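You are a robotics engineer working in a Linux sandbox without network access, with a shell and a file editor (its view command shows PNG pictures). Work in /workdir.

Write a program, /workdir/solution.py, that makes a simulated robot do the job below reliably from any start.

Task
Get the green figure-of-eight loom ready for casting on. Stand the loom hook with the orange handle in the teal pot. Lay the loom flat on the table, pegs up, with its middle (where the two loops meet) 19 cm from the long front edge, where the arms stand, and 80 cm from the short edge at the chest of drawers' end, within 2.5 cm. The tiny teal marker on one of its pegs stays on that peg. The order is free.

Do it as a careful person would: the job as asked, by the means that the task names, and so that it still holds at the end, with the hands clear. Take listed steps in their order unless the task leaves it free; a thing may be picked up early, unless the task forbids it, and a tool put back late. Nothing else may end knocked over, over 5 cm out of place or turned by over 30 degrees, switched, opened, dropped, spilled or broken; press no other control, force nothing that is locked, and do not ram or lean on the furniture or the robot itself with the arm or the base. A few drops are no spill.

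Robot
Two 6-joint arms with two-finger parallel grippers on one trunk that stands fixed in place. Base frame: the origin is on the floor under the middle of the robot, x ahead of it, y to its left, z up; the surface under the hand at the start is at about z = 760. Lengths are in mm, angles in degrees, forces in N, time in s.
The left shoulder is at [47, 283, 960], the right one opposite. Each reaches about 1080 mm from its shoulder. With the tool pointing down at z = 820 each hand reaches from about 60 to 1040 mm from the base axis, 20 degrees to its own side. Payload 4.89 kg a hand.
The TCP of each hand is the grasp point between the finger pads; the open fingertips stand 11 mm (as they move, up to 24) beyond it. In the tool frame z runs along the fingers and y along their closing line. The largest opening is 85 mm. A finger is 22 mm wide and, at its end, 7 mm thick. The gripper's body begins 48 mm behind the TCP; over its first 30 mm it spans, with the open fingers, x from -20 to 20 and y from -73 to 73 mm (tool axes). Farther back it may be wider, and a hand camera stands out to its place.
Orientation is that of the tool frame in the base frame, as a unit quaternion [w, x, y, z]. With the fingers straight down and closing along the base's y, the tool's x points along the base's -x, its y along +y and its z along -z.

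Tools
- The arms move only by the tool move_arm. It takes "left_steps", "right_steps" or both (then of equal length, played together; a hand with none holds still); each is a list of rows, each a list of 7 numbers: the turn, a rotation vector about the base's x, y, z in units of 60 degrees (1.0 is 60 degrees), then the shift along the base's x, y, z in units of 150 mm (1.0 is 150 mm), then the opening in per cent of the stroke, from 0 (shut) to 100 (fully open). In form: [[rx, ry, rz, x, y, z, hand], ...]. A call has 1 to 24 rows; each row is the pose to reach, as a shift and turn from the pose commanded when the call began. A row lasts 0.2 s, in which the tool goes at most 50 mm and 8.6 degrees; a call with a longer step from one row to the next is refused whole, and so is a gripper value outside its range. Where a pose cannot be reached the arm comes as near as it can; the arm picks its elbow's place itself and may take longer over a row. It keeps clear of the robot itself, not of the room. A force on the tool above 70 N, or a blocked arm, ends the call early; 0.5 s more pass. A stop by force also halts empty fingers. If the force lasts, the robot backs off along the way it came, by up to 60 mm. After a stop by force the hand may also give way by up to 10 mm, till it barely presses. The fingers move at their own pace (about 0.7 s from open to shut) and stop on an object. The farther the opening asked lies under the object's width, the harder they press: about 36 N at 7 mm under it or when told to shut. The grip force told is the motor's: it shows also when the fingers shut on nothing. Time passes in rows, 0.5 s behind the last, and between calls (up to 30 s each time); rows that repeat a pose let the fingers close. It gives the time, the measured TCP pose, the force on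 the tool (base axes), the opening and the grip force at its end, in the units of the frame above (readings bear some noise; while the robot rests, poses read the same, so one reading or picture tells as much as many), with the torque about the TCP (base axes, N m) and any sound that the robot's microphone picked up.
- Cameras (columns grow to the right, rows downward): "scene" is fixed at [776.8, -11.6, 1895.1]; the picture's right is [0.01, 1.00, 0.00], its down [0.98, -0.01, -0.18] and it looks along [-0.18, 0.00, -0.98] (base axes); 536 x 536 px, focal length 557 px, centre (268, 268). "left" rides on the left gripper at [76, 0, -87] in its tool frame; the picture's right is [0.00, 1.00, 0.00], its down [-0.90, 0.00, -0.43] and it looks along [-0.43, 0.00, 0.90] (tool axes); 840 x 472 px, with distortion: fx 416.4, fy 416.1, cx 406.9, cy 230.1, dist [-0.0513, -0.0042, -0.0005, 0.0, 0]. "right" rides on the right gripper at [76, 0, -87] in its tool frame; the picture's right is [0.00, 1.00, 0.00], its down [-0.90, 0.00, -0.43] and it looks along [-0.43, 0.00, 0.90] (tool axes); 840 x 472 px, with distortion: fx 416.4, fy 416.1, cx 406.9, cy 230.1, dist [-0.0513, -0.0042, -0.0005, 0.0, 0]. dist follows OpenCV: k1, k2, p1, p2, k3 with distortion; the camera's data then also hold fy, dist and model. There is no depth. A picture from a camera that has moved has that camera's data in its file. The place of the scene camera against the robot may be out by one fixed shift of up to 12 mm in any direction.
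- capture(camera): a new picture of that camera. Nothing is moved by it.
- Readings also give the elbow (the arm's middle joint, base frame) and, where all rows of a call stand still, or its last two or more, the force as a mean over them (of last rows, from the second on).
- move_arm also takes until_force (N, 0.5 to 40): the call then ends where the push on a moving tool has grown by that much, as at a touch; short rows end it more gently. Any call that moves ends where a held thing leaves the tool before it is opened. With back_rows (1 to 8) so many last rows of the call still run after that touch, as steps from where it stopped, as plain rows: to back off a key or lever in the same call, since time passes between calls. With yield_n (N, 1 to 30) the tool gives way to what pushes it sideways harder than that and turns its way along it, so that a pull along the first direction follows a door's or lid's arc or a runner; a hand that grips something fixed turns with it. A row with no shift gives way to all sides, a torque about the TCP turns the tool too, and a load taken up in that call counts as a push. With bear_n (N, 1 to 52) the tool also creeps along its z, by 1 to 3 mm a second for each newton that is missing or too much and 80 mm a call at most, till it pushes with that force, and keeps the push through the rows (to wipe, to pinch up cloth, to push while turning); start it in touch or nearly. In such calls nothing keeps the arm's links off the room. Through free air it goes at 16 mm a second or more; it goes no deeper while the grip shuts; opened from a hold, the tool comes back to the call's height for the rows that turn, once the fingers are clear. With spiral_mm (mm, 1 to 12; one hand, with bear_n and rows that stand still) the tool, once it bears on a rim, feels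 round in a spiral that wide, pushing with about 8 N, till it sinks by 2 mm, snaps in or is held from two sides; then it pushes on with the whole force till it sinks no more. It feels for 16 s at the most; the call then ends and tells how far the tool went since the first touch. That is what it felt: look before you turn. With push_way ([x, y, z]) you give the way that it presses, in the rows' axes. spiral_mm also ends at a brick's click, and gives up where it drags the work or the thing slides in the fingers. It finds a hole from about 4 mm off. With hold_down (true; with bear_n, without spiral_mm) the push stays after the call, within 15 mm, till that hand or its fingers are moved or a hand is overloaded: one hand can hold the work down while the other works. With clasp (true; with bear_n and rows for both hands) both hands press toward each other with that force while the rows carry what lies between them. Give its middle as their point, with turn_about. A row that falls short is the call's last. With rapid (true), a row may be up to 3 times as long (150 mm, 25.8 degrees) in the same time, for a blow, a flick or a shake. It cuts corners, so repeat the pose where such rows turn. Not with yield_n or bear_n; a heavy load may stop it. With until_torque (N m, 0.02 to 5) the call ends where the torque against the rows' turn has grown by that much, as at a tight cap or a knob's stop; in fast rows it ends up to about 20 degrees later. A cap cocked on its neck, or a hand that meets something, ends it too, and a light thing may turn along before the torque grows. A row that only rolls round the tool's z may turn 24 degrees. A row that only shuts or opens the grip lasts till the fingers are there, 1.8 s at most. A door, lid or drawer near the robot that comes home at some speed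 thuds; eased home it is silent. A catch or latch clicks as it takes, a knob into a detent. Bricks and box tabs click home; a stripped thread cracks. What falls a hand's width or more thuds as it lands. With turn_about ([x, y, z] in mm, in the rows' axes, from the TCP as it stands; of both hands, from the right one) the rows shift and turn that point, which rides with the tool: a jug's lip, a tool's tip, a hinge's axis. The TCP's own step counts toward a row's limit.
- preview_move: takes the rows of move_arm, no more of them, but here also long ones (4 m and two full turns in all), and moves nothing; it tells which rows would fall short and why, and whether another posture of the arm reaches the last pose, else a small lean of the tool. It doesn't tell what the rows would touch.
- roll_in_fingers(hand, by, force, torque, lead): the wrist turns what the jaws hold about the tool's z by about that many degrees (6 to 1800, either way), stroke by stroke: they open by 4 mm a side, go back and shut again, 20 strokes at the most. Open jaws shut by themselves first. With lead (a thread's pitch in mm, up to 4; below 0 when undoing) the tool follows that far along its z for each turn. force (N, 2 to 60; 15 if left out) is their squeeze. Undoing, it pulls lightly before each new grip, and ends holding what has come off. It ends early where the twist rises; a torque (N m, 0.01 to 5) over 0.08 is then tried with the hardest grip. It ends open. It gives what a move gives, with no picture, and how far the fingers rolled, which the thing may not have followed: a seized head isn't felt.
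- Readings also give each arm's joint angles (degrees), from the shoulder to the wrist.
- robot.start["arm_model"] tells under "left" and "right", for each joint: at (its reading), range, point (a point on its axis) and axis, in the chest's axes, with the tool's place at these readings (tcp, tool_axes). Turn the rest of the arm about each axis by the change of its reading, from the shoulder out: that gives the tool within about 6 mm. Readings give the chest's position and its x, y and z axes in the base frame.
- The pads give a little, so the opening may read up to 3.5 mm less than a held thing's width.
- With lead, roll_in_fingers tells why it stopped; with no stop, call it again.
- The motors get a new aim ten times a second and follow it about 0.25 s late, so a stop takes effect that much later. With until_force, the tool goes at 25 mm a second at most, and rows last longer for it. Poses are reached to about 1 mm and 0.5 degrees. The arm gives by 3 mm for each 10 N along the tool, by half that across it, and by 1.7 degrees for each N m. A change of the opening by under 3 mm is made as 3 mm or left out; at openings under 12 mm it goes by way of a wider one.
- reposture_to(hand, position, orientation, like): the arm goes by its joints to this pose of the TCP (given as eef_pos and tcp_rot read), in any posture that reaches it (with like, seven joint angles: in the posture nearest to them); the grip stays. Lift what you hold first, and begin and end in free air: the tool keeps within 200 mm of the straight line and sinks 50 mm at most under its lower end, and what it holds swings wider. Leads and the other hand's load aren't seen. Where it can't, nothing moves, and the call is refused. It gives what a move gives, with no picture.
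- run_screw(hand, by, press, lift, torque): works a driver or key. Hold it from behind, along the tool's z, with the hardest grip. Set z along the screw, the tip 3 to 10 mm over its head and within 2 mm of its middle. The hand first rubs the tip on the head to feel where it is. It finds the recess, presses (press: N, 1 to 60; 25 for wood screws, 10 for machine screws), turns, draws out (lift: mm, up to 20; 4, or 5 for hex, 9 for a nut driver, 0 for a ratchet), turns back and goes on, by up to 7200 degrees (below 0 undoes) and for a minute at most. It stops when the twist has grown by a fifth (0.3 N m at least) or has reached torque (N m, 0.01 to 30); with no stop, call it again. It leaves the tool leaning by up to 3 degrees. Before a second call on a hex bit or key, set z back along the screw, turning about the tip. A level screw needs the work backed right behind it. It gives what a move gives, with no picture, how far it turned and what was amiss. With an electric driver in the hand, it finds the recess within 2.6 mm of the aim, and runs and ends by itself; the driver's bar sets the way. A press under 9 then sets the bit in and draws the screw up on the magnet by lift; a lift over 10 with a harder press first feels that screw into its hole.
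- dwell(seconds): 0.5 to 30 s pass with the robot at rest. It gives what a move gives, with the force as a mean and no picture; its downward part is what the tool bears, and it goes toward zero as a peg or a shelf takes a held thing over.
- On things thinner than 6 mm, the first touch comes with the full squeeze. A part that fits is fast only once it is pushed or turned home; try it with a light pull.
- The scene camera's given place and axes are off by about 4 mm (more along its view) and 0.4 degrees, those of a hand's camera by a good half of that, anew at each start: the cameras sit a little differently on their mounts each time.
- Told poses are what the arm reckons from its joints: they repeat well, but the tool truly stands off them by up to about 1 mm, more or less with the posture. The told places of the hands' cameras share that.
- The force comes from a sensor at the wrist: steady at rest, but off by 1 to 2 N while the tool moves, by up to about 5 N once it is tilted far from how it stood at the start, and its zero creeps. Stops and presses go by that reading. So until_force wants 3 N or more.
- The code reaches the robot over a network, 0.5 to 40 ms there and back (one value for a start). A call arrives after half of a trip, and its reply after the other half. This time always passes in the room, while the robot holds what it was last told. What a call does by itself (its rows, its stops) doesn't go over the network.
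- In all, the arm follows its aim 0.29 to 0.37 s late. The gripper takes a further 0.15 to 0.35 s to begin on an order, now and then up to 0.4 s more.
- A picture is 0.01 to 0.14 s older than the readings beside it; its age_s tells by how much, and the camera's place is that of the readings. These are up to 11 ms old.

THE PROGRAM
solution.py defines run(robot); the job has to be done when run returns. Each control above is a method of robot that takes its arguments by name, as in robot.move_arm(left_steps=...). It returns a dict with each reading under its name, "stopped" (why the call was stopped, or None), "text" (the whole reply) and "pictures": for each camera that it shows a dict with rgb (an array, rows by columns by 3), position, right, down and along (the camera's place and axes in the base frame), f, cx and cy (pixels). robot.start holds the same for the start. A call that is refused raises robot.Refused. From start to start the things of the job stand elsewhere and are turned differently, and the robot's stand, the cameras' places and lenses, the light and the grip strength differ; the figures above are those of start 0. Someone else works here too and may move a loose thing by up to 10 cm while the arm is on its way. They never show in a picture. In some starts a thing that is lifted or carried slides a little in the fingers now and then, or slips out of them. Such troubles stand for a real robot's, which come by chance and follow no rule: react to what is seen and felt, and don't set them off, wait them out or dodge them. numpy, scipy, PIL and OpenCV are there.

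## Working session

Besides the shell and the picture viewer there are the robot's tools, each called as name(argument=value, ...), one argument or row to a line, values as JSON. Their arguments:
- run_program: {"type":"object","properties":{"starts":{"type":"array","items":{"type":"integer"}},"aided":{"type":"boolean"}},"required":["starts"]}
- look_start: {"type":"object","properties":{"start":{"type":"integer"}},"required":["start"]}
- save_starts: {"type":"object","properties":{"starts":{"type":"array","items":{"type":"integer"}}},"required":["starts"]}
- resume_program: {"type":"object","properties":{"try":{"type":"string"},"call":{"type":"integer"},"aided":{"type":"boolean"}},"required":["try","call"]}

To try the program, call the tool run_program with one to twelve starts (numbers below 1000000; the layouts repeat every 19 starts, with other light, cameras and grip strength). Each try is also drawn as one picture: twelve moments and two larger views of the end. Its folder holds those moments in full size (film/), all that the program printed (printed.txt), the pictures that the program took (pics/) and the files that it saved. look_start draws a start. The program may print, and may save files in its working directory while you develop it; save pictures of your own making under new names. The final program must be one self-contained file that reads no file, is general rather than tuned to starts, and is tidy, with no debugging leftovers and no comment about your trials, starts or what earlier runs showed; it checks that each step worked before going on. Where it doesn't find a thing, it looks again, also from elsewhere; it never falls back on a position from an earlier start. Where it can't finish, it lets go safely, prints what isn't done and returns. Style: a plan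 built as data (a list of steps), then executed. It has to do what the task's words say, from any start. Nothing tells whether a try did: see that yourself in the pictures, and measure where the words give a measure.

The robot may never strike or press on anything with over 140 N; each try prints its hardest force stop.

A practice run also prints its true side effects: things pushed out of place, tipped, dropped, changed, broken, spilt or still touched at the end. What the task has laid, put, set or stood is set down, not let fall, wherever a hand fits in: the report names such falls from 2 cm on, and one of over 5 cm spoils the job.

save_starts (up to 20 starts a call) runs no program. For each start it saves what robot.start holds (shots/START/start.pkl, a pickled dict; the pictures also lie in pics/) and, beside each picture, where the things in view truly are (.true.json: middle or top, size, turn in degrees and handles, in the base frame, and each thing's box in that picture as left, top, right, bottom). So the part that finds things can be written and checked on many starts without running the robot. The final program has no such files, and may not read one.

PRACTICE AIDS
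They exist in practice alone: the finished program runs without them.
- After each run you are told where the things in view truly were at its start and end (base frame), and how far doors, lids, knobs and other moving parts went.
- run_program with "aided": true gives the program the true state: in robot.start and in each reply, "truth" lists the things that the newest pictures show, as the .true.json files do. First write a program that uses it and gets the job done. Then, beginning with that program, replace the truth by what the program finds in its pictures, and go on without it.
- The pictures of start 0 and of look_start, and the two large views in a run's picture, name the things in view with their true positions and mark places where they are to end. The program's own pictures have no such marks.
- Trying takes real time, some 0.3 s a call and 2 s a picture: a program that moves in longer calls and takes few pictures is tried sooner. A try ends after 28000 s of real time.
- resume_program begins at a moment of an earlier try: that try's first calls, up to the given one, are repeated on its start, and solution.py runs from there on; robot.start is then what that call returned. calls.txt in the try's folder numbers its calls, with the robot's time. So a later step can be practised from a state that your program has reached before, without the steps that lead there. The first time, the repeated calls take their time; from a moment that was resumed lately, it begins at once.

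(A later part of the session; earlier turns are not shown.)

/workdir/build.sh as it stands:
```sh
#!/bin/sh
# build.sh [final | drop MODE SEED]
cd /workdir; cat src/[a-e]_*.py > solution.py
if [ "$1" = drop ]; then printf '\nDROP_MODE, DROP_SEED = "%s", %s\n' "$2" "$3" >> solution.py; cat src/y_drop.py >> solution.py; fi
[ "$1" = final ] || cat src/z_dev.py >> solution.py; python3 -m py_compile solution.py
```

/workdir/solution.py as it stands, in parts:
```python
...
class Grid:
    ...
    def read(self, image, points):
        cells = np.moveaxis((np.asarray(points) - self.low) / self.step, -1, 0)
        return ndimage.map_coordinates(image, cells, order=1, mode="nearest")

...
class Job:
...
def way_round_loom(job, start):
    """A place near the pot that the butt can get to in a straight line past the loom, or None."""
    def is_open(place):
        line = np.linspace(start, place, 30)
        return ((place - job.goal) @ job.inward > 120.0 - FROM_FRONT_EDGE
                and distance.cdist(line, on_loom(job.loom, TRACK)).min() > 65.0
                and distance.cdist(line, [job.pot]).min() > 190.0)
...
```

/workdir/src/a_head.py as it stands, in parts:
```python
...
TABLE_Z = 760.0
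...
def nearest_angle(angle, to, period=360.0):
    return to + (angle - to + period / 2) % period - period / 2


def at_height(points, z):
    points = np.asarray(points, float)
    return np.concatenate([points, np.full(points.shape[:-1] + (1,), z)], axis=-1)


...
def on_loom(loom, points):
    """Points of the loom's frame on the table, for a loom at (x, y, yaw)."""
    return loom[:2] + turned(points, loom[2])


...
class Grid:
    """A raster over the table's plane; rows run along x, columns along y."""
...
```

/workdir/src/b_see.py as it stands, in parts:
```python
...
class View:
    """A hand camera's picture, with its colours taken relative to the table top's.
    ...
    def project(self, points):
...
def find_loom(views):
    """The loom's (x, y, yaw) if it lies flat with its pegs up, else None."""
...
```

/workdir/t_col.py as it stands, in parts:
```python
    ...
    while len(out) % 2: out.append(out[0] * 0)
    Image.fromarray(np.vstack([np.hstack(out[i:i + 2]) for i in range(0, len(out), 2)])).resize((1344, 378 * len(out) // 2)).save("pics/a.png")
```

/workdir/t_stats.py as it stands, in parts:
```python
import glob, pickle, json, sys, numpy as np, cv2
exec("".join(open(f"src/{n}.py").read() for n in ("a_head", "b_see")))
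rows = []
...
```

run_program(
  starts=[73,210,233],
)

```text
start 73: the program ran to its end; ended at 203 s after 122 calls; force stops 0; side effects: none; picture: runs/022_start73/film.png
truly, at the start (base frame, mm): loom hook middle [880.0, 186.0, 766.0], turned -90.0 degrees; hook pot middle [488.0, -228.0, 808.0], turned 5.0 degrees; serpentine knitting loom middle [792.0, 149.0, 777.0], turned -90.0 degrees; craft table front top [490.0, 150.0, 760.0], turned -90.0 degrees; ring stitch marker middle [645.0, -185.0, 761.0], turned -90.0 degrees; coil stitch marker middle [655.0, -134.0, 761.0], turned -90.0 degrees; oval stitch marker middle [654.0, -133.0, 761.0], turned -93.0 degrees; ring stitch marker middle [690.0, -172.0, 761.0], turned -60.0 degrees; ring stitch marker middle [735.0, -178.0, 761.0], turned -30.0 degrees; knitted swatch middle [743.0, -313.0, 765.0], its own corners [[640.0, -218.0, 765.0], [642.0, -405.0, 765.0], [840.0, -403.0, 765.0], [837.0, -216.0, 765.0]], 100% lying open
truly, at the end (base frame, mm): loom hook middle [493.0, -245.0, 831.0], turned -75.0 degrees; hook pot middle [488.0, -228.0, 808.0], turned 5.0 degrees; serpentine knitting loom middle [550.0, 148.0, 777.0], turned -108.0 degrees; craft table front top [490.0, 150.0, 760.0], turned -90.0 degrees
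truly, parts that move: yarn scale tare button slides from 0 (shut) to 2 (open) mm: -0 at the start, -0 to -0 on the way, -0 at the end; spot key slides from 0 (shut) to 1 (open) mm: -0 at the start, -0 to -0 on the way, -0 at the end; lamp key slides from 0 (shut) to 1 (open) mm: -0 at the start, -0 to -0 on the way, -0 at the end; reset key slides from 0 (shut) to 1 (open) mm: -0 at the start, -0 to -0 on the way, -0 at the end; count key slides from 0 (shut) to 1 (open) mm: -0 at the start, -0 to -0 on the way, -0 at the end
test drop at [ 920.1  237.2  802.9 -113.4    5.9]
stand the hook in the pot: test drop
stand the hook in the pot: the hook is not in the hand
Done.

start 210: the program ran to its end; ended at 177 s after 105 calls; force stops 0; side effects: none; picture: runs/022_start210/film.png
truly, at the start (base frame, mm): loom hook middle [880.0, 186.0, 766.0], turned -90.0 degrees; hook pot middle [431.0, -356.0, 808.0], turned -84.0 degrees; serpentine knitting loom middle [792.0, 150.0, 777.0], turned -90.0 degrees; craft table front top [490.0, 150.0, 760.0], turned -90.0 degrees; ring stitch marker middle [645.0, -185.0, 761.0], turned -90.0 degrees; oval stitch marker middle [654.0, -133.0, 761.0], turned -93.0 degrees; ring stitch marker middle [690.0, -172.0, 761.0], turned -60.0 degrees; ring stitch marker middle [735.0, -178.0, 761.0], turned -30.0 degrees; knitted swatch middle [744.0, -313.0, 765.0], its own corners [[640.0, -218.0, 765.0], [642.0, -405.0, 765.0], [840.0, -403.0, 765.0], [837.0, -216.0, 765.0]], 100% lying open
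truly, at the end (base frame, mm): loom hook middle [434.0, -377.0, 830.0], turned -91.0 degrees; hook pot middle [431.0, -356.0, 808.0], turned -84.0 degrees; serpentine knitting loom middle [550.0, 150.0, 777.0], turned -107.0 degrees; craft table front top [490.0, 150.0, 760.0], turned -90.0 degrees
truly, parts that move: yarn scale tare button slides from 0 (shut) to 2 (open) mm: -0 at the start, -0 to -0 on the way, -0 at the end; spot key slides from 0 (shut) to 1 (open) mm: -0 at the start, -0 to -0 on the way, -0 at the end; lamp key slides from 0 (shut) to 1 (open) mm: -0 at the start, -0 to -0 on the way, -0 at the end; reset key slides from 0 (shut) to 1 (open) mm: -0 at the start, -0 to -0 on the way, -0 at the end; count key slides from 0 (shut) to 1 (open) mm: -0 at the start, -0 to -0 on the way, -0 at the end
test drop at [ 936.2  182.3  802.  -148.8    6.2]
stand the hook in the pot: test drop
Done.

start 233: the program ran to its end; ended at 160 s after 98 calls; force stops 0; side effects: none; picture: runs/022_start233/film.png
truly, at the start (base frame, mm): loom hook middle [880.0, 186.0, 766.0], turned -90.0 degrees; hook pot middle [568.0, -374.0, 808.0], turned -154.0 degrees; serpentine knitting loom middle [792.0, 149.0, 777.0], turned -90.0 degrees; craft table front top [490.0, 150.0, 760.0], turned -90.0 degrees; yarn needle middle [708.0, 555.0, 762.0], turned 6.0 degrees; reset key middle [685.0, 611.0, 777.0], slid to -0.0 (shut 0.0, open 1.0); count key middle [700.0, 628.0, 777.0], slid to -0.0 (shut 0.0, open 1.0); row counter middle [710.0, 620.0, 768.0], turned -97.0 degrees; ring stitch marker middle [645.0, -185.0, 761.0], turned -90.0 degrees; oval stitch marker middle [654.0, -133.0, 761.0], turned -93.0 degrees;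 coil stitch marker middle [738.0, 65.0, 772.0], turned -90.0 degrees; ring stitch marker middle [690.0, -172.0, 761.0], turned -60.0 degrees
truly, at the end (base frame, mm): loom hook middle [575.0, -393.0, 830.0], turned -79.0 degrees; hook pot middle [568.0, -374.0, 808.0], turned -154.0 degrees; serpentine knitting loom middle [550.0, 149.0, 777.0], turned -107.0 degrees; craft table front top [490.0, 150.0, 760.0], turned -90.0 degrees
truly, parts that move: reset key slides from 0 (shut) to 1 (open) mm: -0 at the start, -0 to -0 on the way, -0 at the end; count key slides from 0 (shut) to 1 (open) mm: -0 at the start, -0 to -0 on the way, -0 at the end; yarn scale tare button slides from 0 (shut) to 2 (open) mm: -0 at the start, -0 to -0 on the way, -0 at the end; spot key slides from 0 (shut) to 1 (open) mm: -0 at the start, -0 to -0 on the way, -0 at the end; lamp key slides from 0 (shut) to 1 (open) mm: -0 at the start, -0 to -0 on the way, -0 at the end
test drop at [ 933.9  218.9  801.9 -120.7    6. ]
stand the hook in the pot: test drop
Done.
```

```bash
cd /workdir && grep -v "^   ->" runs/022_start73/log.txt | sed -n '/DROP/,/!! Setback(.the hook is not/p' | cut -c1-200 | tail -22
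./build.sh final; cp solution.py /tmp/final_candidate.py; python3 - <<'EOF'
import ast, re
src = open("/workdir/solution.py").read(); tree = ast.parse(src)
names = [n.name for n in ast.walk(tree) if isinstance(n, (ast.FunctionDef, ast.ClassDef))]
names += [t.id for n in tree.body if isinstance(n, ast.Assign) for tt in n.targets for t in ast.walk(tt) if isinstance(t, ast.Name)]
names += [a.asname or a.name for n in tree.body if isinstance(n, (ast.Import, ast.ImportFrom)) for a in n.names]
print("unused:", [n for n in names if len(re.findall(r"\b" + n + r"\b", src)) < 2])
print("lines", src.count("\n"), "open(" in src.replace("is_open(", ""), "truth" in src, [l for l in src.split("\n") if l.strip().startswith("#")])
EOF
```

```text
   #60 t94.6 r[ 430.4 -660.6 1169.7] w84.8 F[ 0.1 -0.1 -0.1]   
    grip_for_pot ('left', array([ 916.1,  229.2,  787.2, -113.5,   26. ]), np.float64(-76.67792885222093), 'room', np.float64(240.3))
   #63 t99.4 l[867.3 279.2 883.3] w84.8 F[-0.4  0.6 -0.2] r[ 430.  -659.4 1170. ] w84.8 F[-0.3 -0.1 -0.2]   
   #64 capture {'camera': 'left'}
   #65 t100.6 l[926.6 252.3 884.6] w84.8 F[-0.2  0.1  0.3]   
   #66 capture {'camera': 'left'}
   shaft [913.3 222.2 765.5] 0.16
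   shaft [951.4 310.3 765.5] 0.007
   shaft [913.8 223.  765.5] 0.263
   shaft [951.5 310.3 765.5] 0.008
   tri [951.4 310.3 765.7]
   tri [913.6 222.8 766. ]
    grip_for_pot ('left', array([ 916.1,  228.5,  787.2, -113.4,   26. ]), np.float64(-76.67792885222093), 'room', np.float64(240.3))
== make_hook_handy t 100.6
== grip_hook t 100.6
   #69 t102.0 l[916.1 228.8 899. ] w84.8 F[-1.2  1.7 -1.4]   
   #70 t103.7 l[916.  228.6 899. ] w38.0 F[-0.9  1.5 -1.4]   
   #71 t108.8 l[915.8 229.3 793.4] w38.0 F[ 0.1  1.4 -1. ] 5.0  
   #72 t112.0 l[915.7 228.3 784.3] w38.3 F[-0.2  0.6  0. ] 4.0 stopped in row 13 (left hand): the force on the tool changed by as much as was asked; the commanded pose now lies on the row's lin 
   #73 t113.0 l[915.6 228.3 786.4] w38.0 F[-1.3  0.8 -0.9]   
   #74 t114.7 l[915.6 228.2 786.4] w0.0 F[-0.7  0.9 -0.7]   
   !! Setback('the hook is not in the hand')
unused: []
lines 1097 False False ['# The job.', '# The loom: the line between its two rails, from the middle to one end of the S.', '# The other half is the same, turned about the middle.', '# The hook and the pot.', '# The hands.', '# ---------------------------------------------------------------- geometry', '# ---------------------------------------------------------------- seeing', '# ---------------------------------------------------------------- moving', '# ---------------------------------------------------------------- the table', '# ---------------------------------------------------------------- the loom', '# ---------------------------------------------------------------- picking up the hook', '# ---------------------------------------------------------------- standing the hook in the pot', '# ---------------------------------------------------------------- the plan']
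```

```bash
cd /workdir && grep -v "^   ->" runs/022_start73/log.txt | sed -n '/!! Setback(.the hook is not/,$p' | grep -m3 "shaft\|tri" | cut -c1-120
```

```text
   shaft [928.9 398.1 765.5] 0.007
   shaft [890.9 310.8 765.5] 0.259
   shaft [890.6 309.6 765.5] 0.146
```

run_program(
  starts=[1001,1002,1003,1004,1005,1006,1007,1008,1009,1010],
)

```text
start 1001: the program ran to its end; ended at 125 s after 72 calls; force stops 0; side effects: none; picture: runs/023_start1001/film.png
truly, at the start (base frame, mm): loom hook middle [830.0, 136.0, 766.0], turned -90.0 degrees; hook pot middle [362.0, -343.0, 808.0], turned 171.0 degrees; serpentine knitting loom middle [742.0, 100.0, 777.0], turned -90.0 degrees; craft table front top [440.0, 100.0, 760.0], turned -90.0 degrees; coil stitch marker middle [605.0, -183.0, 761.0], turned -90.0 degrees; oval stitch marker middle [604.0, -183.0, 761.0], turned -93.0 degrees; ring stitch marker middle [595.0, -235.0, 761.0], turned -90.0 degrees; ring stitch marker middle [640.0, -222.0, 761.0], turned -60.0 degrees; ring stitch marker middle [685.0, -228.0, 761.0], turned -30.0 degrees; knitted swatch middle [694.0, -363.0, 765.0], its own corners [[590.0, -268.0, 765.0], [592.0, -455.0, 765.0], [790.0, -453.0, 765.0], [787.0, -266.0, 765.0]], 100% lying open; yarn needle middle [658.0, 505.0, 762.0], turned 6.0 degrees; reset key middle [635.0, 562.0, 777.0], slid to -0.0 (shut 0.0, open 1.0); count key middle [650.0, 578.0, 777.0], slid to -0.0 (shut 0.0, open 1.0); row counter middle [660.0, 570.0, 768.0], turned -97.0 degrees
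truly, at the end (base frame, mm): loom hook middle [362.0, -361.0, 831.0], turned -86.0 degrees; hook pot middle [362.0, -343.0, 808.0], turned 171.0 degrees; serpentine knitting loom middle [502.0, 101.0, 777.0], turned -107.0 degrees; craft table front top [440.0, 100.0, 760.0], turned -90.0 degrees; yarn scale tare button middle [614.0, -640.0, 779.0], slid to -0.0 (shut 0.0, open 2.0)
truly, parts that move: reset key slides from 0 (shut) to 1 (open) mm: -0 at the start, -0 to -0 on the way, -0 at the end; count key slides from 0 (shut) to 1 (open) mm: -0 at the start, -0 to -0 on the way, -0 at the end; yarn scale tare button slides from 0 (shut) to 2 (open) mm: -0 at the start, -0 to -0 on the way, -0 at the end; spot key slides from 0 (shut) to 1 (open) mm: -0 at the start, -0 to -0 on the way, -0 at the end; lamp key slides from 0 (shut) to 1 (open) mm: -0 at the start, -0 to -0 on the way, -0 at the end
Done.

start 1002: the program ran to its end; ended at 122 s after 72 calls; force stops 0; side effects: none; picture: runs/023_start1002/film.png
truly, at the start (base frame, mm): loom hook middle [880.0, 186.0, 766.0], turned -90.0 degrees; hook pot middle [515.0, -442.0, 808.0], turned -179.0 degrees; serpentine knitting loom middle [792.0, 149.0, 777.0], turned -90.0 degrees; craft table front top [490.0, 150.0, 760.0], turned -90.0 degrees; ring stitch marker middle [645.0, -185.0, 761.0], turned -90.0 degrees; yarn needle middle [708.0, 555.0, 762.0], turned 6.0 degrees; oval stitch marker middle [654.0, -133.0, 761.0], turned -93.0 degrees; ring stitch marker middle [690.0, -172.0, 761.0], turned -60.0 degrees; reset key middle [685.0, 611.0, 777.0], slid to -0.0 (shut 0.0, open 1.0); coil stitch marker middle [738.0, 65.0, 772.0], turned -90.0 degrees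; ring stitch marker middle [735.0, -178.0, 761.0], turned -30.0 degrees; knitted swatch middle [743.0, -313.0, 765.0], its own corners [[640.0, -218.0, 765.0], [642.0, -405.0, 765.0], [840.0, -403.0, 765.0], [837.0, -216.0, 765.0]], 100% lying open; count key middle [700.0, 628.0, 777.0], slid to -0.0 (shut 0.0, open 1.0); row counter middle [710.0, 620.0, 768.0], turned -97.0 degrees
truly, at the end (base frame, mm): loom hook middle [518.0, -462.0, 830.0], turned -82.0 degrees; hook pot middle [515.0, -442.0, 808.0], turned -179.0 degrees; serpentine knitting loom middle [552.0, 146.0, 777.0], turned -108.0 degrees; craft table front top [490.0, 150.0, 760.0], turned -90.0 degrees
truly, parts that move: reset key slides from 0 (shut) to 1 (open) mm: -0 at the start, -0 to -0 on the way, -0 at the end; count key slides from 0 (shut) to 1 (open) mm: -0 at the start, -0 to -0 on the way, -0 at the end; yarn scale tare button slides from 0 (shut) to 2 (open) mm: -0 at the start, -0 to -0 on the way, -0 at the end; spot key slides from 0 (shut) to 1 (open) mm: -0 at the start, -0 to -0 on the way, -0 at the end; lamp key slides from 0 (shut) to 1 (open) mm: -0 at the start, -0 to -0 on the way, -0 at the end
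Done.

start 1003: the program ran to its end; ended at 188 s after 115 calls; force stops 0; side effects: none; picture: runs/023_start1003/film.png
truly, at the start (base frame, mm): loom hook middle [830.0, 136.0, 766.0], turned -90.0 degrees; hook pot middle [470.0, -482.0, 808.0], turned -105.0 degrees; serpentine knitting loom middle [742.0, 99.0, 777.0], turned -90.0 degrees; craft table front top [440.0, 100.0, 760.0], turned -90.0 degrees; knitted swatch middle [693.0, -363.0, 765.0], its own corners [[590.0, -268.0, 765.0], [592.0, -455.0, 765.0], [790.0, -453.0, 765.0], [787.0, -266.0, 765.0]], 100% lying open; ring stitch marker middle [595.0, -235.0, 761.0], turned -90.0 degrees; ring stitch marker middle [640.0, -222.0, 761.0], turned -60.0 degrees; ring stitch marker middle [685.0, -228.0, 761.0], turned -30.0 degrees; coil stitch marker middle [605.0, -184.0, 761.0], turned -90.0 degrees; oval stitch marker middle [604.0, -183.0, 761.0], turned -93.0 degrees; yarn scale middle [700.0, -585.0, 769.0], turned -90.0 degrees; yarn scale tare button middle [614.0, -640.0, 779.0], slid to -0.0 (shut 0.0, open 2.0); coil stitch marker middle [688.0, 15.0, 772.0], turned -90.0 degrees; spot key middle [865.0, -229.0, 773.0], slid to -0.0 (shut 0.0, open 1.0); lamp key middle [872.0, -208.0, 773.0], slid to -0.0 (shut 0.0, open 1.0); lamp remote middle [873.0, -203.0, 766.0], turned -110.0 degrees
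truly, at the end (base frame, mm): loom hook middle [474.0, -501.0, 830.0], turned -82.0 degrees; hook pot middle [470.0, -482.0, 808.0], turned -105.0 degrees; serpentine knitting loom middle [502.0, 99.0, 777.0], turned -108.0 degrees; craft table front top [440.0, 100.0, 760.0], turned -90.0 degrees; yarn scale tare button middle [614.0, -640.0, 779.0], slid to -0.0 (shut 0.0, open 2.0)
truly, parts that move: yarn scale tare button slides from 0 (shut) to 2 (open) mm: -0 at the start, -0 to -0 on the way, -0 at the end; spot key slides from 0 (shut) to 1 (open) mm: -0 at the start, -0 to -0 on the way, -0 at the end; lamp key slides from 0 (shut) to 1 (open) mm: -0 at the start, -0 to -0 on the way, -0 at the end; count key slides from 0 (shut) to 1 (open) mm: -0 at the start, -0 to -0 on the way, -0 at the end; reset key slides from 0 (shut) to 1 (open) mm: -0 at the start, -0 to -0 on the way, -0 at the end
lay the loom in its place: a move was stopped: stopped in row 11 (left hand): the held thing left the tool; the commanded pose is now the measured one
stand the hook in the pot: a move was stopped: stopped in row 4 (left hand): the held thing left the tool; the commanded pose is now the measured one
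Done.

start 1004: the program ran to its end; ended at 243 s after 150 calls; force stops 0; side effects: none; picture: runs/023_start1004/film.png
truly, at the start (base frame, mm): loom hook middle [880.0, 186.0, 766.0], turned -90.0 degrees; hook pot middle [488.0, -228.0, 808.0], turned 5.0 degrees; serpentine knitting loom middle [792.0, 150.0, 777.0], turned -90.0 degrees; craft table front top [490.0, 150.0, 760.0], turned -90.0 degrees; coil stitch marker middle [655.0, -133.0, 761.0], turned -90.0 degrees; oval stitch marker middle [654.0, -133.0, 761.0], turned -93.0 degrees; ring stitch marker middle [645.0, -185.0, 761.0], turned -90.0 degrees; ring stitch marker middle [690.0, -172.0, 761.0], turned -60.0 degrees; ring stitch marker middle [735.0, -178.0, 761.0], turned -30.0 degrees; yarn needle middle [708.0, 555.0, 762.0], turned 6.0 degrees; reset key middle [685.0, 612.0, 777.0], slid to -0.0 (shut 0.0, open 1.0)
truly, at the end (base frame, mm): loom hook middle [508.0, -226.0, 830.0], turned -6.0 degrees; hook pot middle [488.0, -228.0, 808.0], turned 5.0 degrees; serpentine knitting loom middle [552.0, 154.0, 777.0], turned -107.0 degrees; craft table front top [490.0, 150.0, 760.0], turned -90.0 degrees
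truly, parts that move: reset key slides from 0 (shut) to 1 (open) mm: -0 at the start, -0 to -0 on the way, -0 at the end; yarn scale tare button slides from 0 (shut) to 2 (open) mm: -0 at the start, -0 to -0 on the way, -0 at the end; count key slides from 0 (shut) to 1 (open) mm: -0 at the start, -0 to -0 on the way, -0 at the end; spot key slides from 0 (shut) to 1 (open) mm: -0 at the start, -0 to -0 on the way, -0 at the end; lamp key slides from 0 (shut) to 1 (open) mm: -0 at the start, -0 to -0 on the way, -0 at the end
stand the hook in the pot: a move was stopped: stopped in row 4 (left hand): the held thing left the tool; the commanded pose is now the measured one
stand the hook in the pot: a move was stopped: stopped in row 17 (left hand): the held thing left the tool; the commanded pose is now the measured one
stand the hook in the pot: the hook is not in the hand
Done.

start 1005: the program ran to its end; ended at 128 s after 72 calls; force stops 0; side effects: none; picture: runs/023_start1005/film.png
truly, at the start (base frame, mm): loom hook middle [830.0, 186.0, 766.0], turned -90.0 degrees; hook pot middle [355.0, -242.0, 808.0], turned -126.0 degrees; serpentine knitting loom middle [742.0, 150.0, 777.0], turned -90.0 degrees; craft table front top [440.0, 150.0, 760.0], turned -90.0 degrees; ring stitch marker middle [595.0, -185.0, 761.0], turned -90.0 degrees; coil stitch marker middle [605.0, -133.0, 761.0], turned -90.0 degrees; oval stitch marker middle [604.0, -133.0, 761.0], turned -93.0 degrees; ring stitch marker middle [640.0, -172.0, 761.0], turned -60.0 degrees; ring stitch marker middle [685.0, -178.0, 761.0], turned -30.0 degrees
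truly, at the end (base frame, mm): loom hook middle [358.0, -262.0, 830.0], turned -86.0 degrees; hook pot middle [355.0, -242.0, 808.0], turned -126.0 degrees; serpentine knitting loom middle [502.0, 152.0, 777.0], turned -108.0 degrees; craft table front top [440.0, 150.0, 760.0], turned -90.0 degrees; yarn scale tare button middle [614.0, -590.0, 779.0], slid to -0.0 (shut 0.0, open 2.0); reset key middle [635.0, 612.0, 777.0], slid to -0.0 (shut 0.0, open 1.0)
truly, parts that move: yarn scale tare button slides from 0 (shut) to 2 (open) mm: -0 at the start, -0 to -0 on the way, -0 at the end; spot key slides from 0 (shut) to 1 (open) mm: -0 at the start, -0 to -0 on the way, -0 at the end; lamp key slides from 0 (shut) to 1 (open) mm: -0 at the start, -0 to -0 on the way, -0 at the end; reset key slides from 0 (shut) to 1 (open) mm: -0 at the start, -0 to -0 on the way, -0 at the end; count key slides from 0 (shut) to 1 (open) mm: -0 at the start, -0 to -0 on the way, -0 at the end
Done.

start 1006: the program ran to its end; ended at 131 s after 74 calls; force stops 0; side effects: none; picture: runs/023_start1006/film.png
truly, at the start (base frame, mm): loom hook middle [780.0, 236.0, 766.0], turned -90.0 degrees; hook pot middle [363.0, -379.0, 808.0], turned 135.0 degrees; serpentine knitting loom middle [692.0, 200.0, 777.0], turned -90.0 degrees; craft table front top [390.0, 200.0, 760.0], turned -90.0 degrees; ring stitch marker middle [545.0, -135.0, 761.0], turned -90.0 degrees; coil stitch marker middle [555.0, -83.0, 761.0], turned -90.0 degrees; oval stitch marker middle [554.0, -83.0, 761.0], turned -93.0 degrees; ring stitch marker middle [590.0, -122.0, 761.0], turned -60.0 degrees; ring stitch marker middle [635.0, -128.0, 761.0], turned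 -30.0 degrees; knitted swatch middle [644.0, -263.0, 765.0], its own corners [[540.0, -168.0, 765.0], [542.0, -355.0, 765.0], [740.0, -353.0, 765.0], [737.0, -166.0, 765.0]], 100% lying open; spot key middle [815.0, -129.0, 773.0], slid to -0.0 (shut 0.0, open 1.0); lamp key middle [823.0, -108.0, 773.0], slid to -0.0 (shut 0.0, open 1.0)
truly, at the end (base frame, mm): loom hook middle [360.0, -400.0, 830.0], turned -94.0 degrees; hook pot middle [363.0, -379.0, 808.0], turned 135.0 degrees; serpentine knitting loom middle [452.0, 203.0, 777.0], turned -107.0 degrees; craft table front top [390.0, 200.0, 760.0], turned -90.0 degrees; reset key middle [585.0, 662.0, 777.0], slid to -0.0 (shut 0.0, open 1.0); count key middle [600.0, 678.0, 777.0], slid to -0.0 (shut 0.0, open 1.0); yarn scale tare button middle [564.0, -540.0, 779.0], slid to -0.0 (shut 0.0, open 2.0); row counter middle [610.0, 670.0, 768.0], turned -97.0 degrees; yarn needle middle [608.0, 605.0, 762.0], turned 6.0 degrees
truly, parts that move: spot key slides from 0 (shut) to 1 (open) mm: -0 at the start, -0 to -0 on the way, -0 at the end; lamp key slides from 0 (shut) to 1 (open) mm: -0 at the start, -0 to -0 on the way, -0 at the end; yarn scale tare button slides from 0 (shut) to 2 (open) mm: -0 at the start, -0 to -0 on the way, -0 at the end; reset key slides from 0 (shut) to 1 (open) mm: -0 at the start, -0 to -0 on the way, -0 at the end; count key slides from 0 (shut) to 1 (open) mm: -0 at the start, -0 to -0 on the way, -0 at the end
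Done.

start 1007: the program ran to its end; ended at 119 s after 69 calls; force stops 0; side effects: none; picture: runs/023_start1007/film.png
truly, at the start (base frame, mm): loom hook middle [880.0, 186.0, 766.0], turned -90.0 degrees; hook pot middle [541.0, -293.0, 808.0], turned -75.0 degrees; serpentine knitting loom middle [792.0, 150.0, 777.0], turned -90.0 degrees; craft table front top [490.0, 150.0, 760.0], turned -90.0 degrees; yarn needle middle [708.0, 555.0, 762.0], turned 6.0 degrees; reset key middle [685.0, 612.0, 777.0], slid to -0.0 (shut 0.0, open 1.0); ring stitch marker middle [645.0, -185.0, 761.0], turned -90.0 degrees; coil stitch marker middle [738.0, 65.0, 772.0], turned -90.0 degrees; oval stitch marker middle [654.0, -133.0, 761.0], turned -93.0 degrees; count key middle [700.0, 628.0, 777.0], slid to -0.0 (shut 0.0, open 1.0); row counter middle [710.0, 620.0, 768.0], turned -97.0 degrees; ring stitch marker middle [690.0, -172.0, 761.0], turned -60.0 degrees; ring stitch marker middle [735.0, -178.0, 761.0], turned -30.0 degrees
truly, at the end (base frame, mm): loom hook middle [543.0, -313.0, 830.0], turned -74.0 degrees; hook pot middle [541.0, -293.0, 808.0], turned -74.0 degrees; serpentine knitting loom middle [551.0, 150.0, 777.0], turned -108.0 degrees; craft table front top [490.0, 150.0, 760.0], turned -90.0 degrees
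truly, parts that move: reset key slides from 0 (shut) to 1 (open) mm: -0 at the start, -0 to -0 on the way, -0 at the end; count key slides from 0 (shut) to 1 (open) mm: -0 at the start, -0 to -0 on the way, -0 at the end; yarn scale tare button slides from 0 (shut) to 2 (open) mm: -0 at the start, -0 to -0 on the way, -0 at the end; spot key slides from 0 (shut) to 1 (open) mm: -0 at the start, -0 to -0 on the way, -0 at the end; lamp key slides from 0 (shut) to 1 (open) mm: -0 at the start, -0 to -0 on the way, -0 at the end
Done.

start 1008: the program ran to its end; ended at 160 s after 90 calls; force stops 0; side effects: none; picture: runs/023_start1008/film.png
truly, at the start (base frame, mm): loom hook middle [880.0, 186.0, 766.0], turned -90.0 degrees; hook pot middle [431.0, -356.0, 808.0], turned -84.0 degrees; serpentine knitting loom middle [792.0, 149.0, 777.0], turned -90.0 degrees; craft table front top [490.0, 150.0, 760.0], turned -90.0 degrees; ring stitch marker middle [645.0, -185.0, 761.0], turned -90.0 degrees; coil stitch marker middle [655.0, -134.0, 761.0], turned -90.0 degrees; oval stitch marker middle [654.0, -133.0, 761.0], turned -93.0 degrees; ring stitch marker middle [690.0, -172.0, 761.0], turned -60.0 degrees; ring stitch marker middle [735.0, -178.0, 761.0], turned -30.0 degrees; knitted swatch middle [743.0, -313.0, 765.0], its own corners [[640.0, -218.0, 765.0], [642.0, -405.0, 765.0], [840.0, -403.0, 765.0], [837.0, -216.0, 765.0]], 100% lying open
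truly, at the end (base frame, mm): loom hook middle [434.0, -375.0, 830.0], turned -85.0 degrees; hook pot middle [431.0, -356.0, 808.0], turned -84.0 degrees; serpentine knitting loom middle [551.0, 151.0, 777.0], turned -108.0 degrees; craft table front top [490.0, 150.0, 760.0], turned -90.0 degrees
truly, parts that move: yarn scale tare button slides from 0 (shut) to 2 (open) mm: -0 at the start, -0 to -0 on the way, -0 at the end; spot key slides from 0 (shut) to 1 (open) mm: -0 at the start, -0 to -0 on the way, -0 at the end; lamp key slides from 0 (shut) to 1 (open) mm: -0 at the start, -0 to -0 on the way, -0 at the end; reset key slides from 0 (shut) to 1 (open) mm: -0 at the start, -0 to -0 on the way, -0 at the end; count key slides from 0 (shut) to 1 (open) mm: -0 at the start, -0 to -0 on the way, -0 at the end
lay the loom in its place: a move was stopped: stopped in row 8 (right hand): the held thing left the tool; the commanded pose is now the measured one
Done.

start 1009: the program ran to its end; ended at 208 s after 123 calls; force stops 0; side effects: none; picture: runs/023_start1009/film.png
truly, at the start (base frame, mm): loom hook middle [830.0, 186.0, 766.0], turned -90.0 degrees; hook pot middle [383.0, -248.0, 808.0], turned -90.0 degrees; serpentine knitting loom middle [742.0, 150.0, 777.0], turned -90.0 degrees; craft table front top [440.0, 150.0, 760.0], turned -90.0 degrees; coil stitch marker middle [605.0, -133.0, 761.0], turned -90.0 degrees; oval stitch marker middle [604.0, -133.0, 761.0], turned -93.0 degrees; ring stitch marker middle [595.0, -185.0, 761.0], turned -90.0 degrees; ring stitch marker middle [640.0, -172.0, 761.0], turned -60.0 degrees; ring stitch marker middle [685.0, -178.0, 761.0], turned -30.0 degrees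; knitted swatch middle [694.0, -313.0, 765.0], its own corners [[590.0, -218.0, 765.0], [592.0, -405.0, 765.0], [790.0, -403.0, 765.0], [787.0, -216.0, 765.0]], 100% lying open
truly, at the end (base frame, mm): loom hook middle [380.0, -268.0, 830.0], turned -83.0 degrees; hook pot middle [383.0, -248.0, 808.0], turned -90.0 degrees; serpentine knitting loom middle [503.0, 155.0, 777.0], turned -108.0 degrees; craft table front top [440.0, 150.0, 760.0], turned -90.0 degrees; yarn scale tare button middle [614.0, -590.0, 779.0], slid to -0.0 (shut 0.0, open 2.0); reset key middle [635.0, 612.0, 777.0], slid to -0.0 (shut 0.0, open 1.0)
truly, parts that move: yarn scale tare button slides from 0 (shut) to 2 (open) mm: -0 at the start, -0 to -0 on the way, -0 at the end; spot key slides from 0 (shut) to 1 (open) mm: -0 at the start, -0 to -0 on the way, -0 at the end; lamp key slides from 0 (shut) to 1 (open) mm: -0 at the start, -0 to -0 on the way, -0 at the end; reset key slides from 0 (shut) to 1 (open) mm: -0 at the start, -0 to -0 on the way, -0 at the end; count key slides from 0 (shut) to 1 (open) mm: -0 at the start, -0 to -0 on the way, -0 at the end
stand the hook in the pot: a move was stopped: stopped in row 5 (left hand): the held thing left the tool; the commanded pose is now the measured one
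stand the hook in the pot: the hook is not in the hand
Done.

start 1010: the program ran to its end; ended at 118 s after 69 calls; force stops 0; side effects: none; picture: runs/023_start1010/film.png
truly, at the start (base frame, mm): loom hook middle [780.0, 186.0, 766.0], turned -90.0 degrees; hook pot middle [464.0, -410.0, 808.0], turned -97.0 degrees; serpentine knitting loom middle [692.0, 149.0, 777.0], turned -90.0 degrees; craft table front top [390.0, 150.0, 760.0], turned -90.0 degrees; ring stitch marker middle [545.0, -185.0, 761.0], turned -90.0 degrees; ring stitch marker middle [590.0, -172.0, 761.0], turned -60.0 degrees; coil stitch marker middle [555.0, -133.0, 761.0], turned -90.0 degrees; oval stitch marker middle [554.0, -133.0, 761.0], turned -93.0 degrees; ring stitch marker middle [635.0, -178.0, 761.0], turned -30.0 degrees; knitted swatch middle [643.0, -313.0, 765.0], its own corners [[540.0, -218.0, 765.0], [542.0, -405.0, 765.0], [740.0, -403.0, 765.0], [737.0, -216.0, 765.0]], 100% lying open; coil stitch marker middle [638.0, 65.0, 772.0], turned -90.0 degrees; yarn needle middle [608.0, 555.0, 762.0], turned 6.0 degrees
truly, at the end (base frame, mm): loom hook middle [467.0, -429.0, 830.0], turned -84.0 degrees; hook pot middle [464.0, -410.0, 808.0], turned -97.0 degrees; serpentine knitting loom middle [450.0, 148.0, 777.0], turned -107.0 degrees; craft table front top [390.0, 150.0, 760.0], turned -90.0 degrees; yarn scale tare button middle [564.0, -590.0, 779.0], slid to -0.0 (shut 0.0, open 2.0); reset key middle [585.0, 611.0, 777.0], slid to -0.0 (shut 0.0, open 1.0); count key middle [600.0, 628.0, 777.0], slid to -0.0 (shut 0.0, open 1.0); row counter middle [610.0, 620.0, 768.0], turned -97.0 degrees
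truly, parts that move: yarn scale tare button slides from 0 (shut) to 2 (open) mm: -0 at the start, -0 to -0 on the way, -0 at the end; spot key slides from 0 (shut) to 1 (open) mm: -0 at the start, -0 to -0 on the way, -0 at the end; lamp key slides from 0 (shut) to 1 (open) mm: -0 at the start, -0 to -0 on the way, -0 at the end; reset key slides from 0 (shut) to 1 (open) mm: -0 at the start, -0 to -0 on the way, -0 at the end; count key slides from 0 (shut) to 1 (open) mm: -0 at the start, -0 to -0 on the way, -0 at the end; notions box lid turns from 0 (shut) to 115 (open) degrees: -0 at the start, -0 to -0 on the way, -0 at the end
Done.
```

```bash
cd /workdir && cat > t_marker.py <<'EOF'
import sys, glob, json, numpy as np, cv2
from PIL import Image
exec("".join(open(f"src/{n}.py").read() for n in ("a_head", "b_see")))
def load(p):
    d = json.load(open(p.replace(".png", ".json"))); d["rgb"] = np.array(Image.open(p).convert("RGB")); return d
def crop(path, first):
    d = load(path); v = View(d, first); loom = find_loom([v])
    if loom is None: return None
    loom[2] = nearest_angle(loom[2], 95.0, 180.0)
    g = Grid((-135, 25), (-25, 95), 0.45).points
    px = v.project(at_height(on_loom(loom, g), TABLE_Z + 12)).astype(np.float32)
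    return cv2.remap(d["rgb"], px[..., 0], px[..., 1], cv2.INTER_CUBIC).transpose(1, 0, 2)[::-1].copy()
tiles = []
for d in sorted(glob.glob(sys.argv[1])):
    ps = sorted(glob.glob(d + "/pics/*_left.png")); first = View(load(ps[0]))
    a, b = crop(ps[2], first), crop(ps[-1], first)
    t = np.vstack([a, b]); cv2.putText(t, d.split("start")[1], (3, 16), 0, 0.55, (255, 0, 0), 2); tiles.append(t)
while len(tiles) % 5: tiles.append(tiles[0] * 0)
Image.fromarray(np.vstack([np.hstack(tiles[i:i + 5]) for i in range(0, len(tiles), 5)])).save("pics/a.png")
EOF
python3 t_marker.py "runs/023_*"
```

```text
(no output)
```

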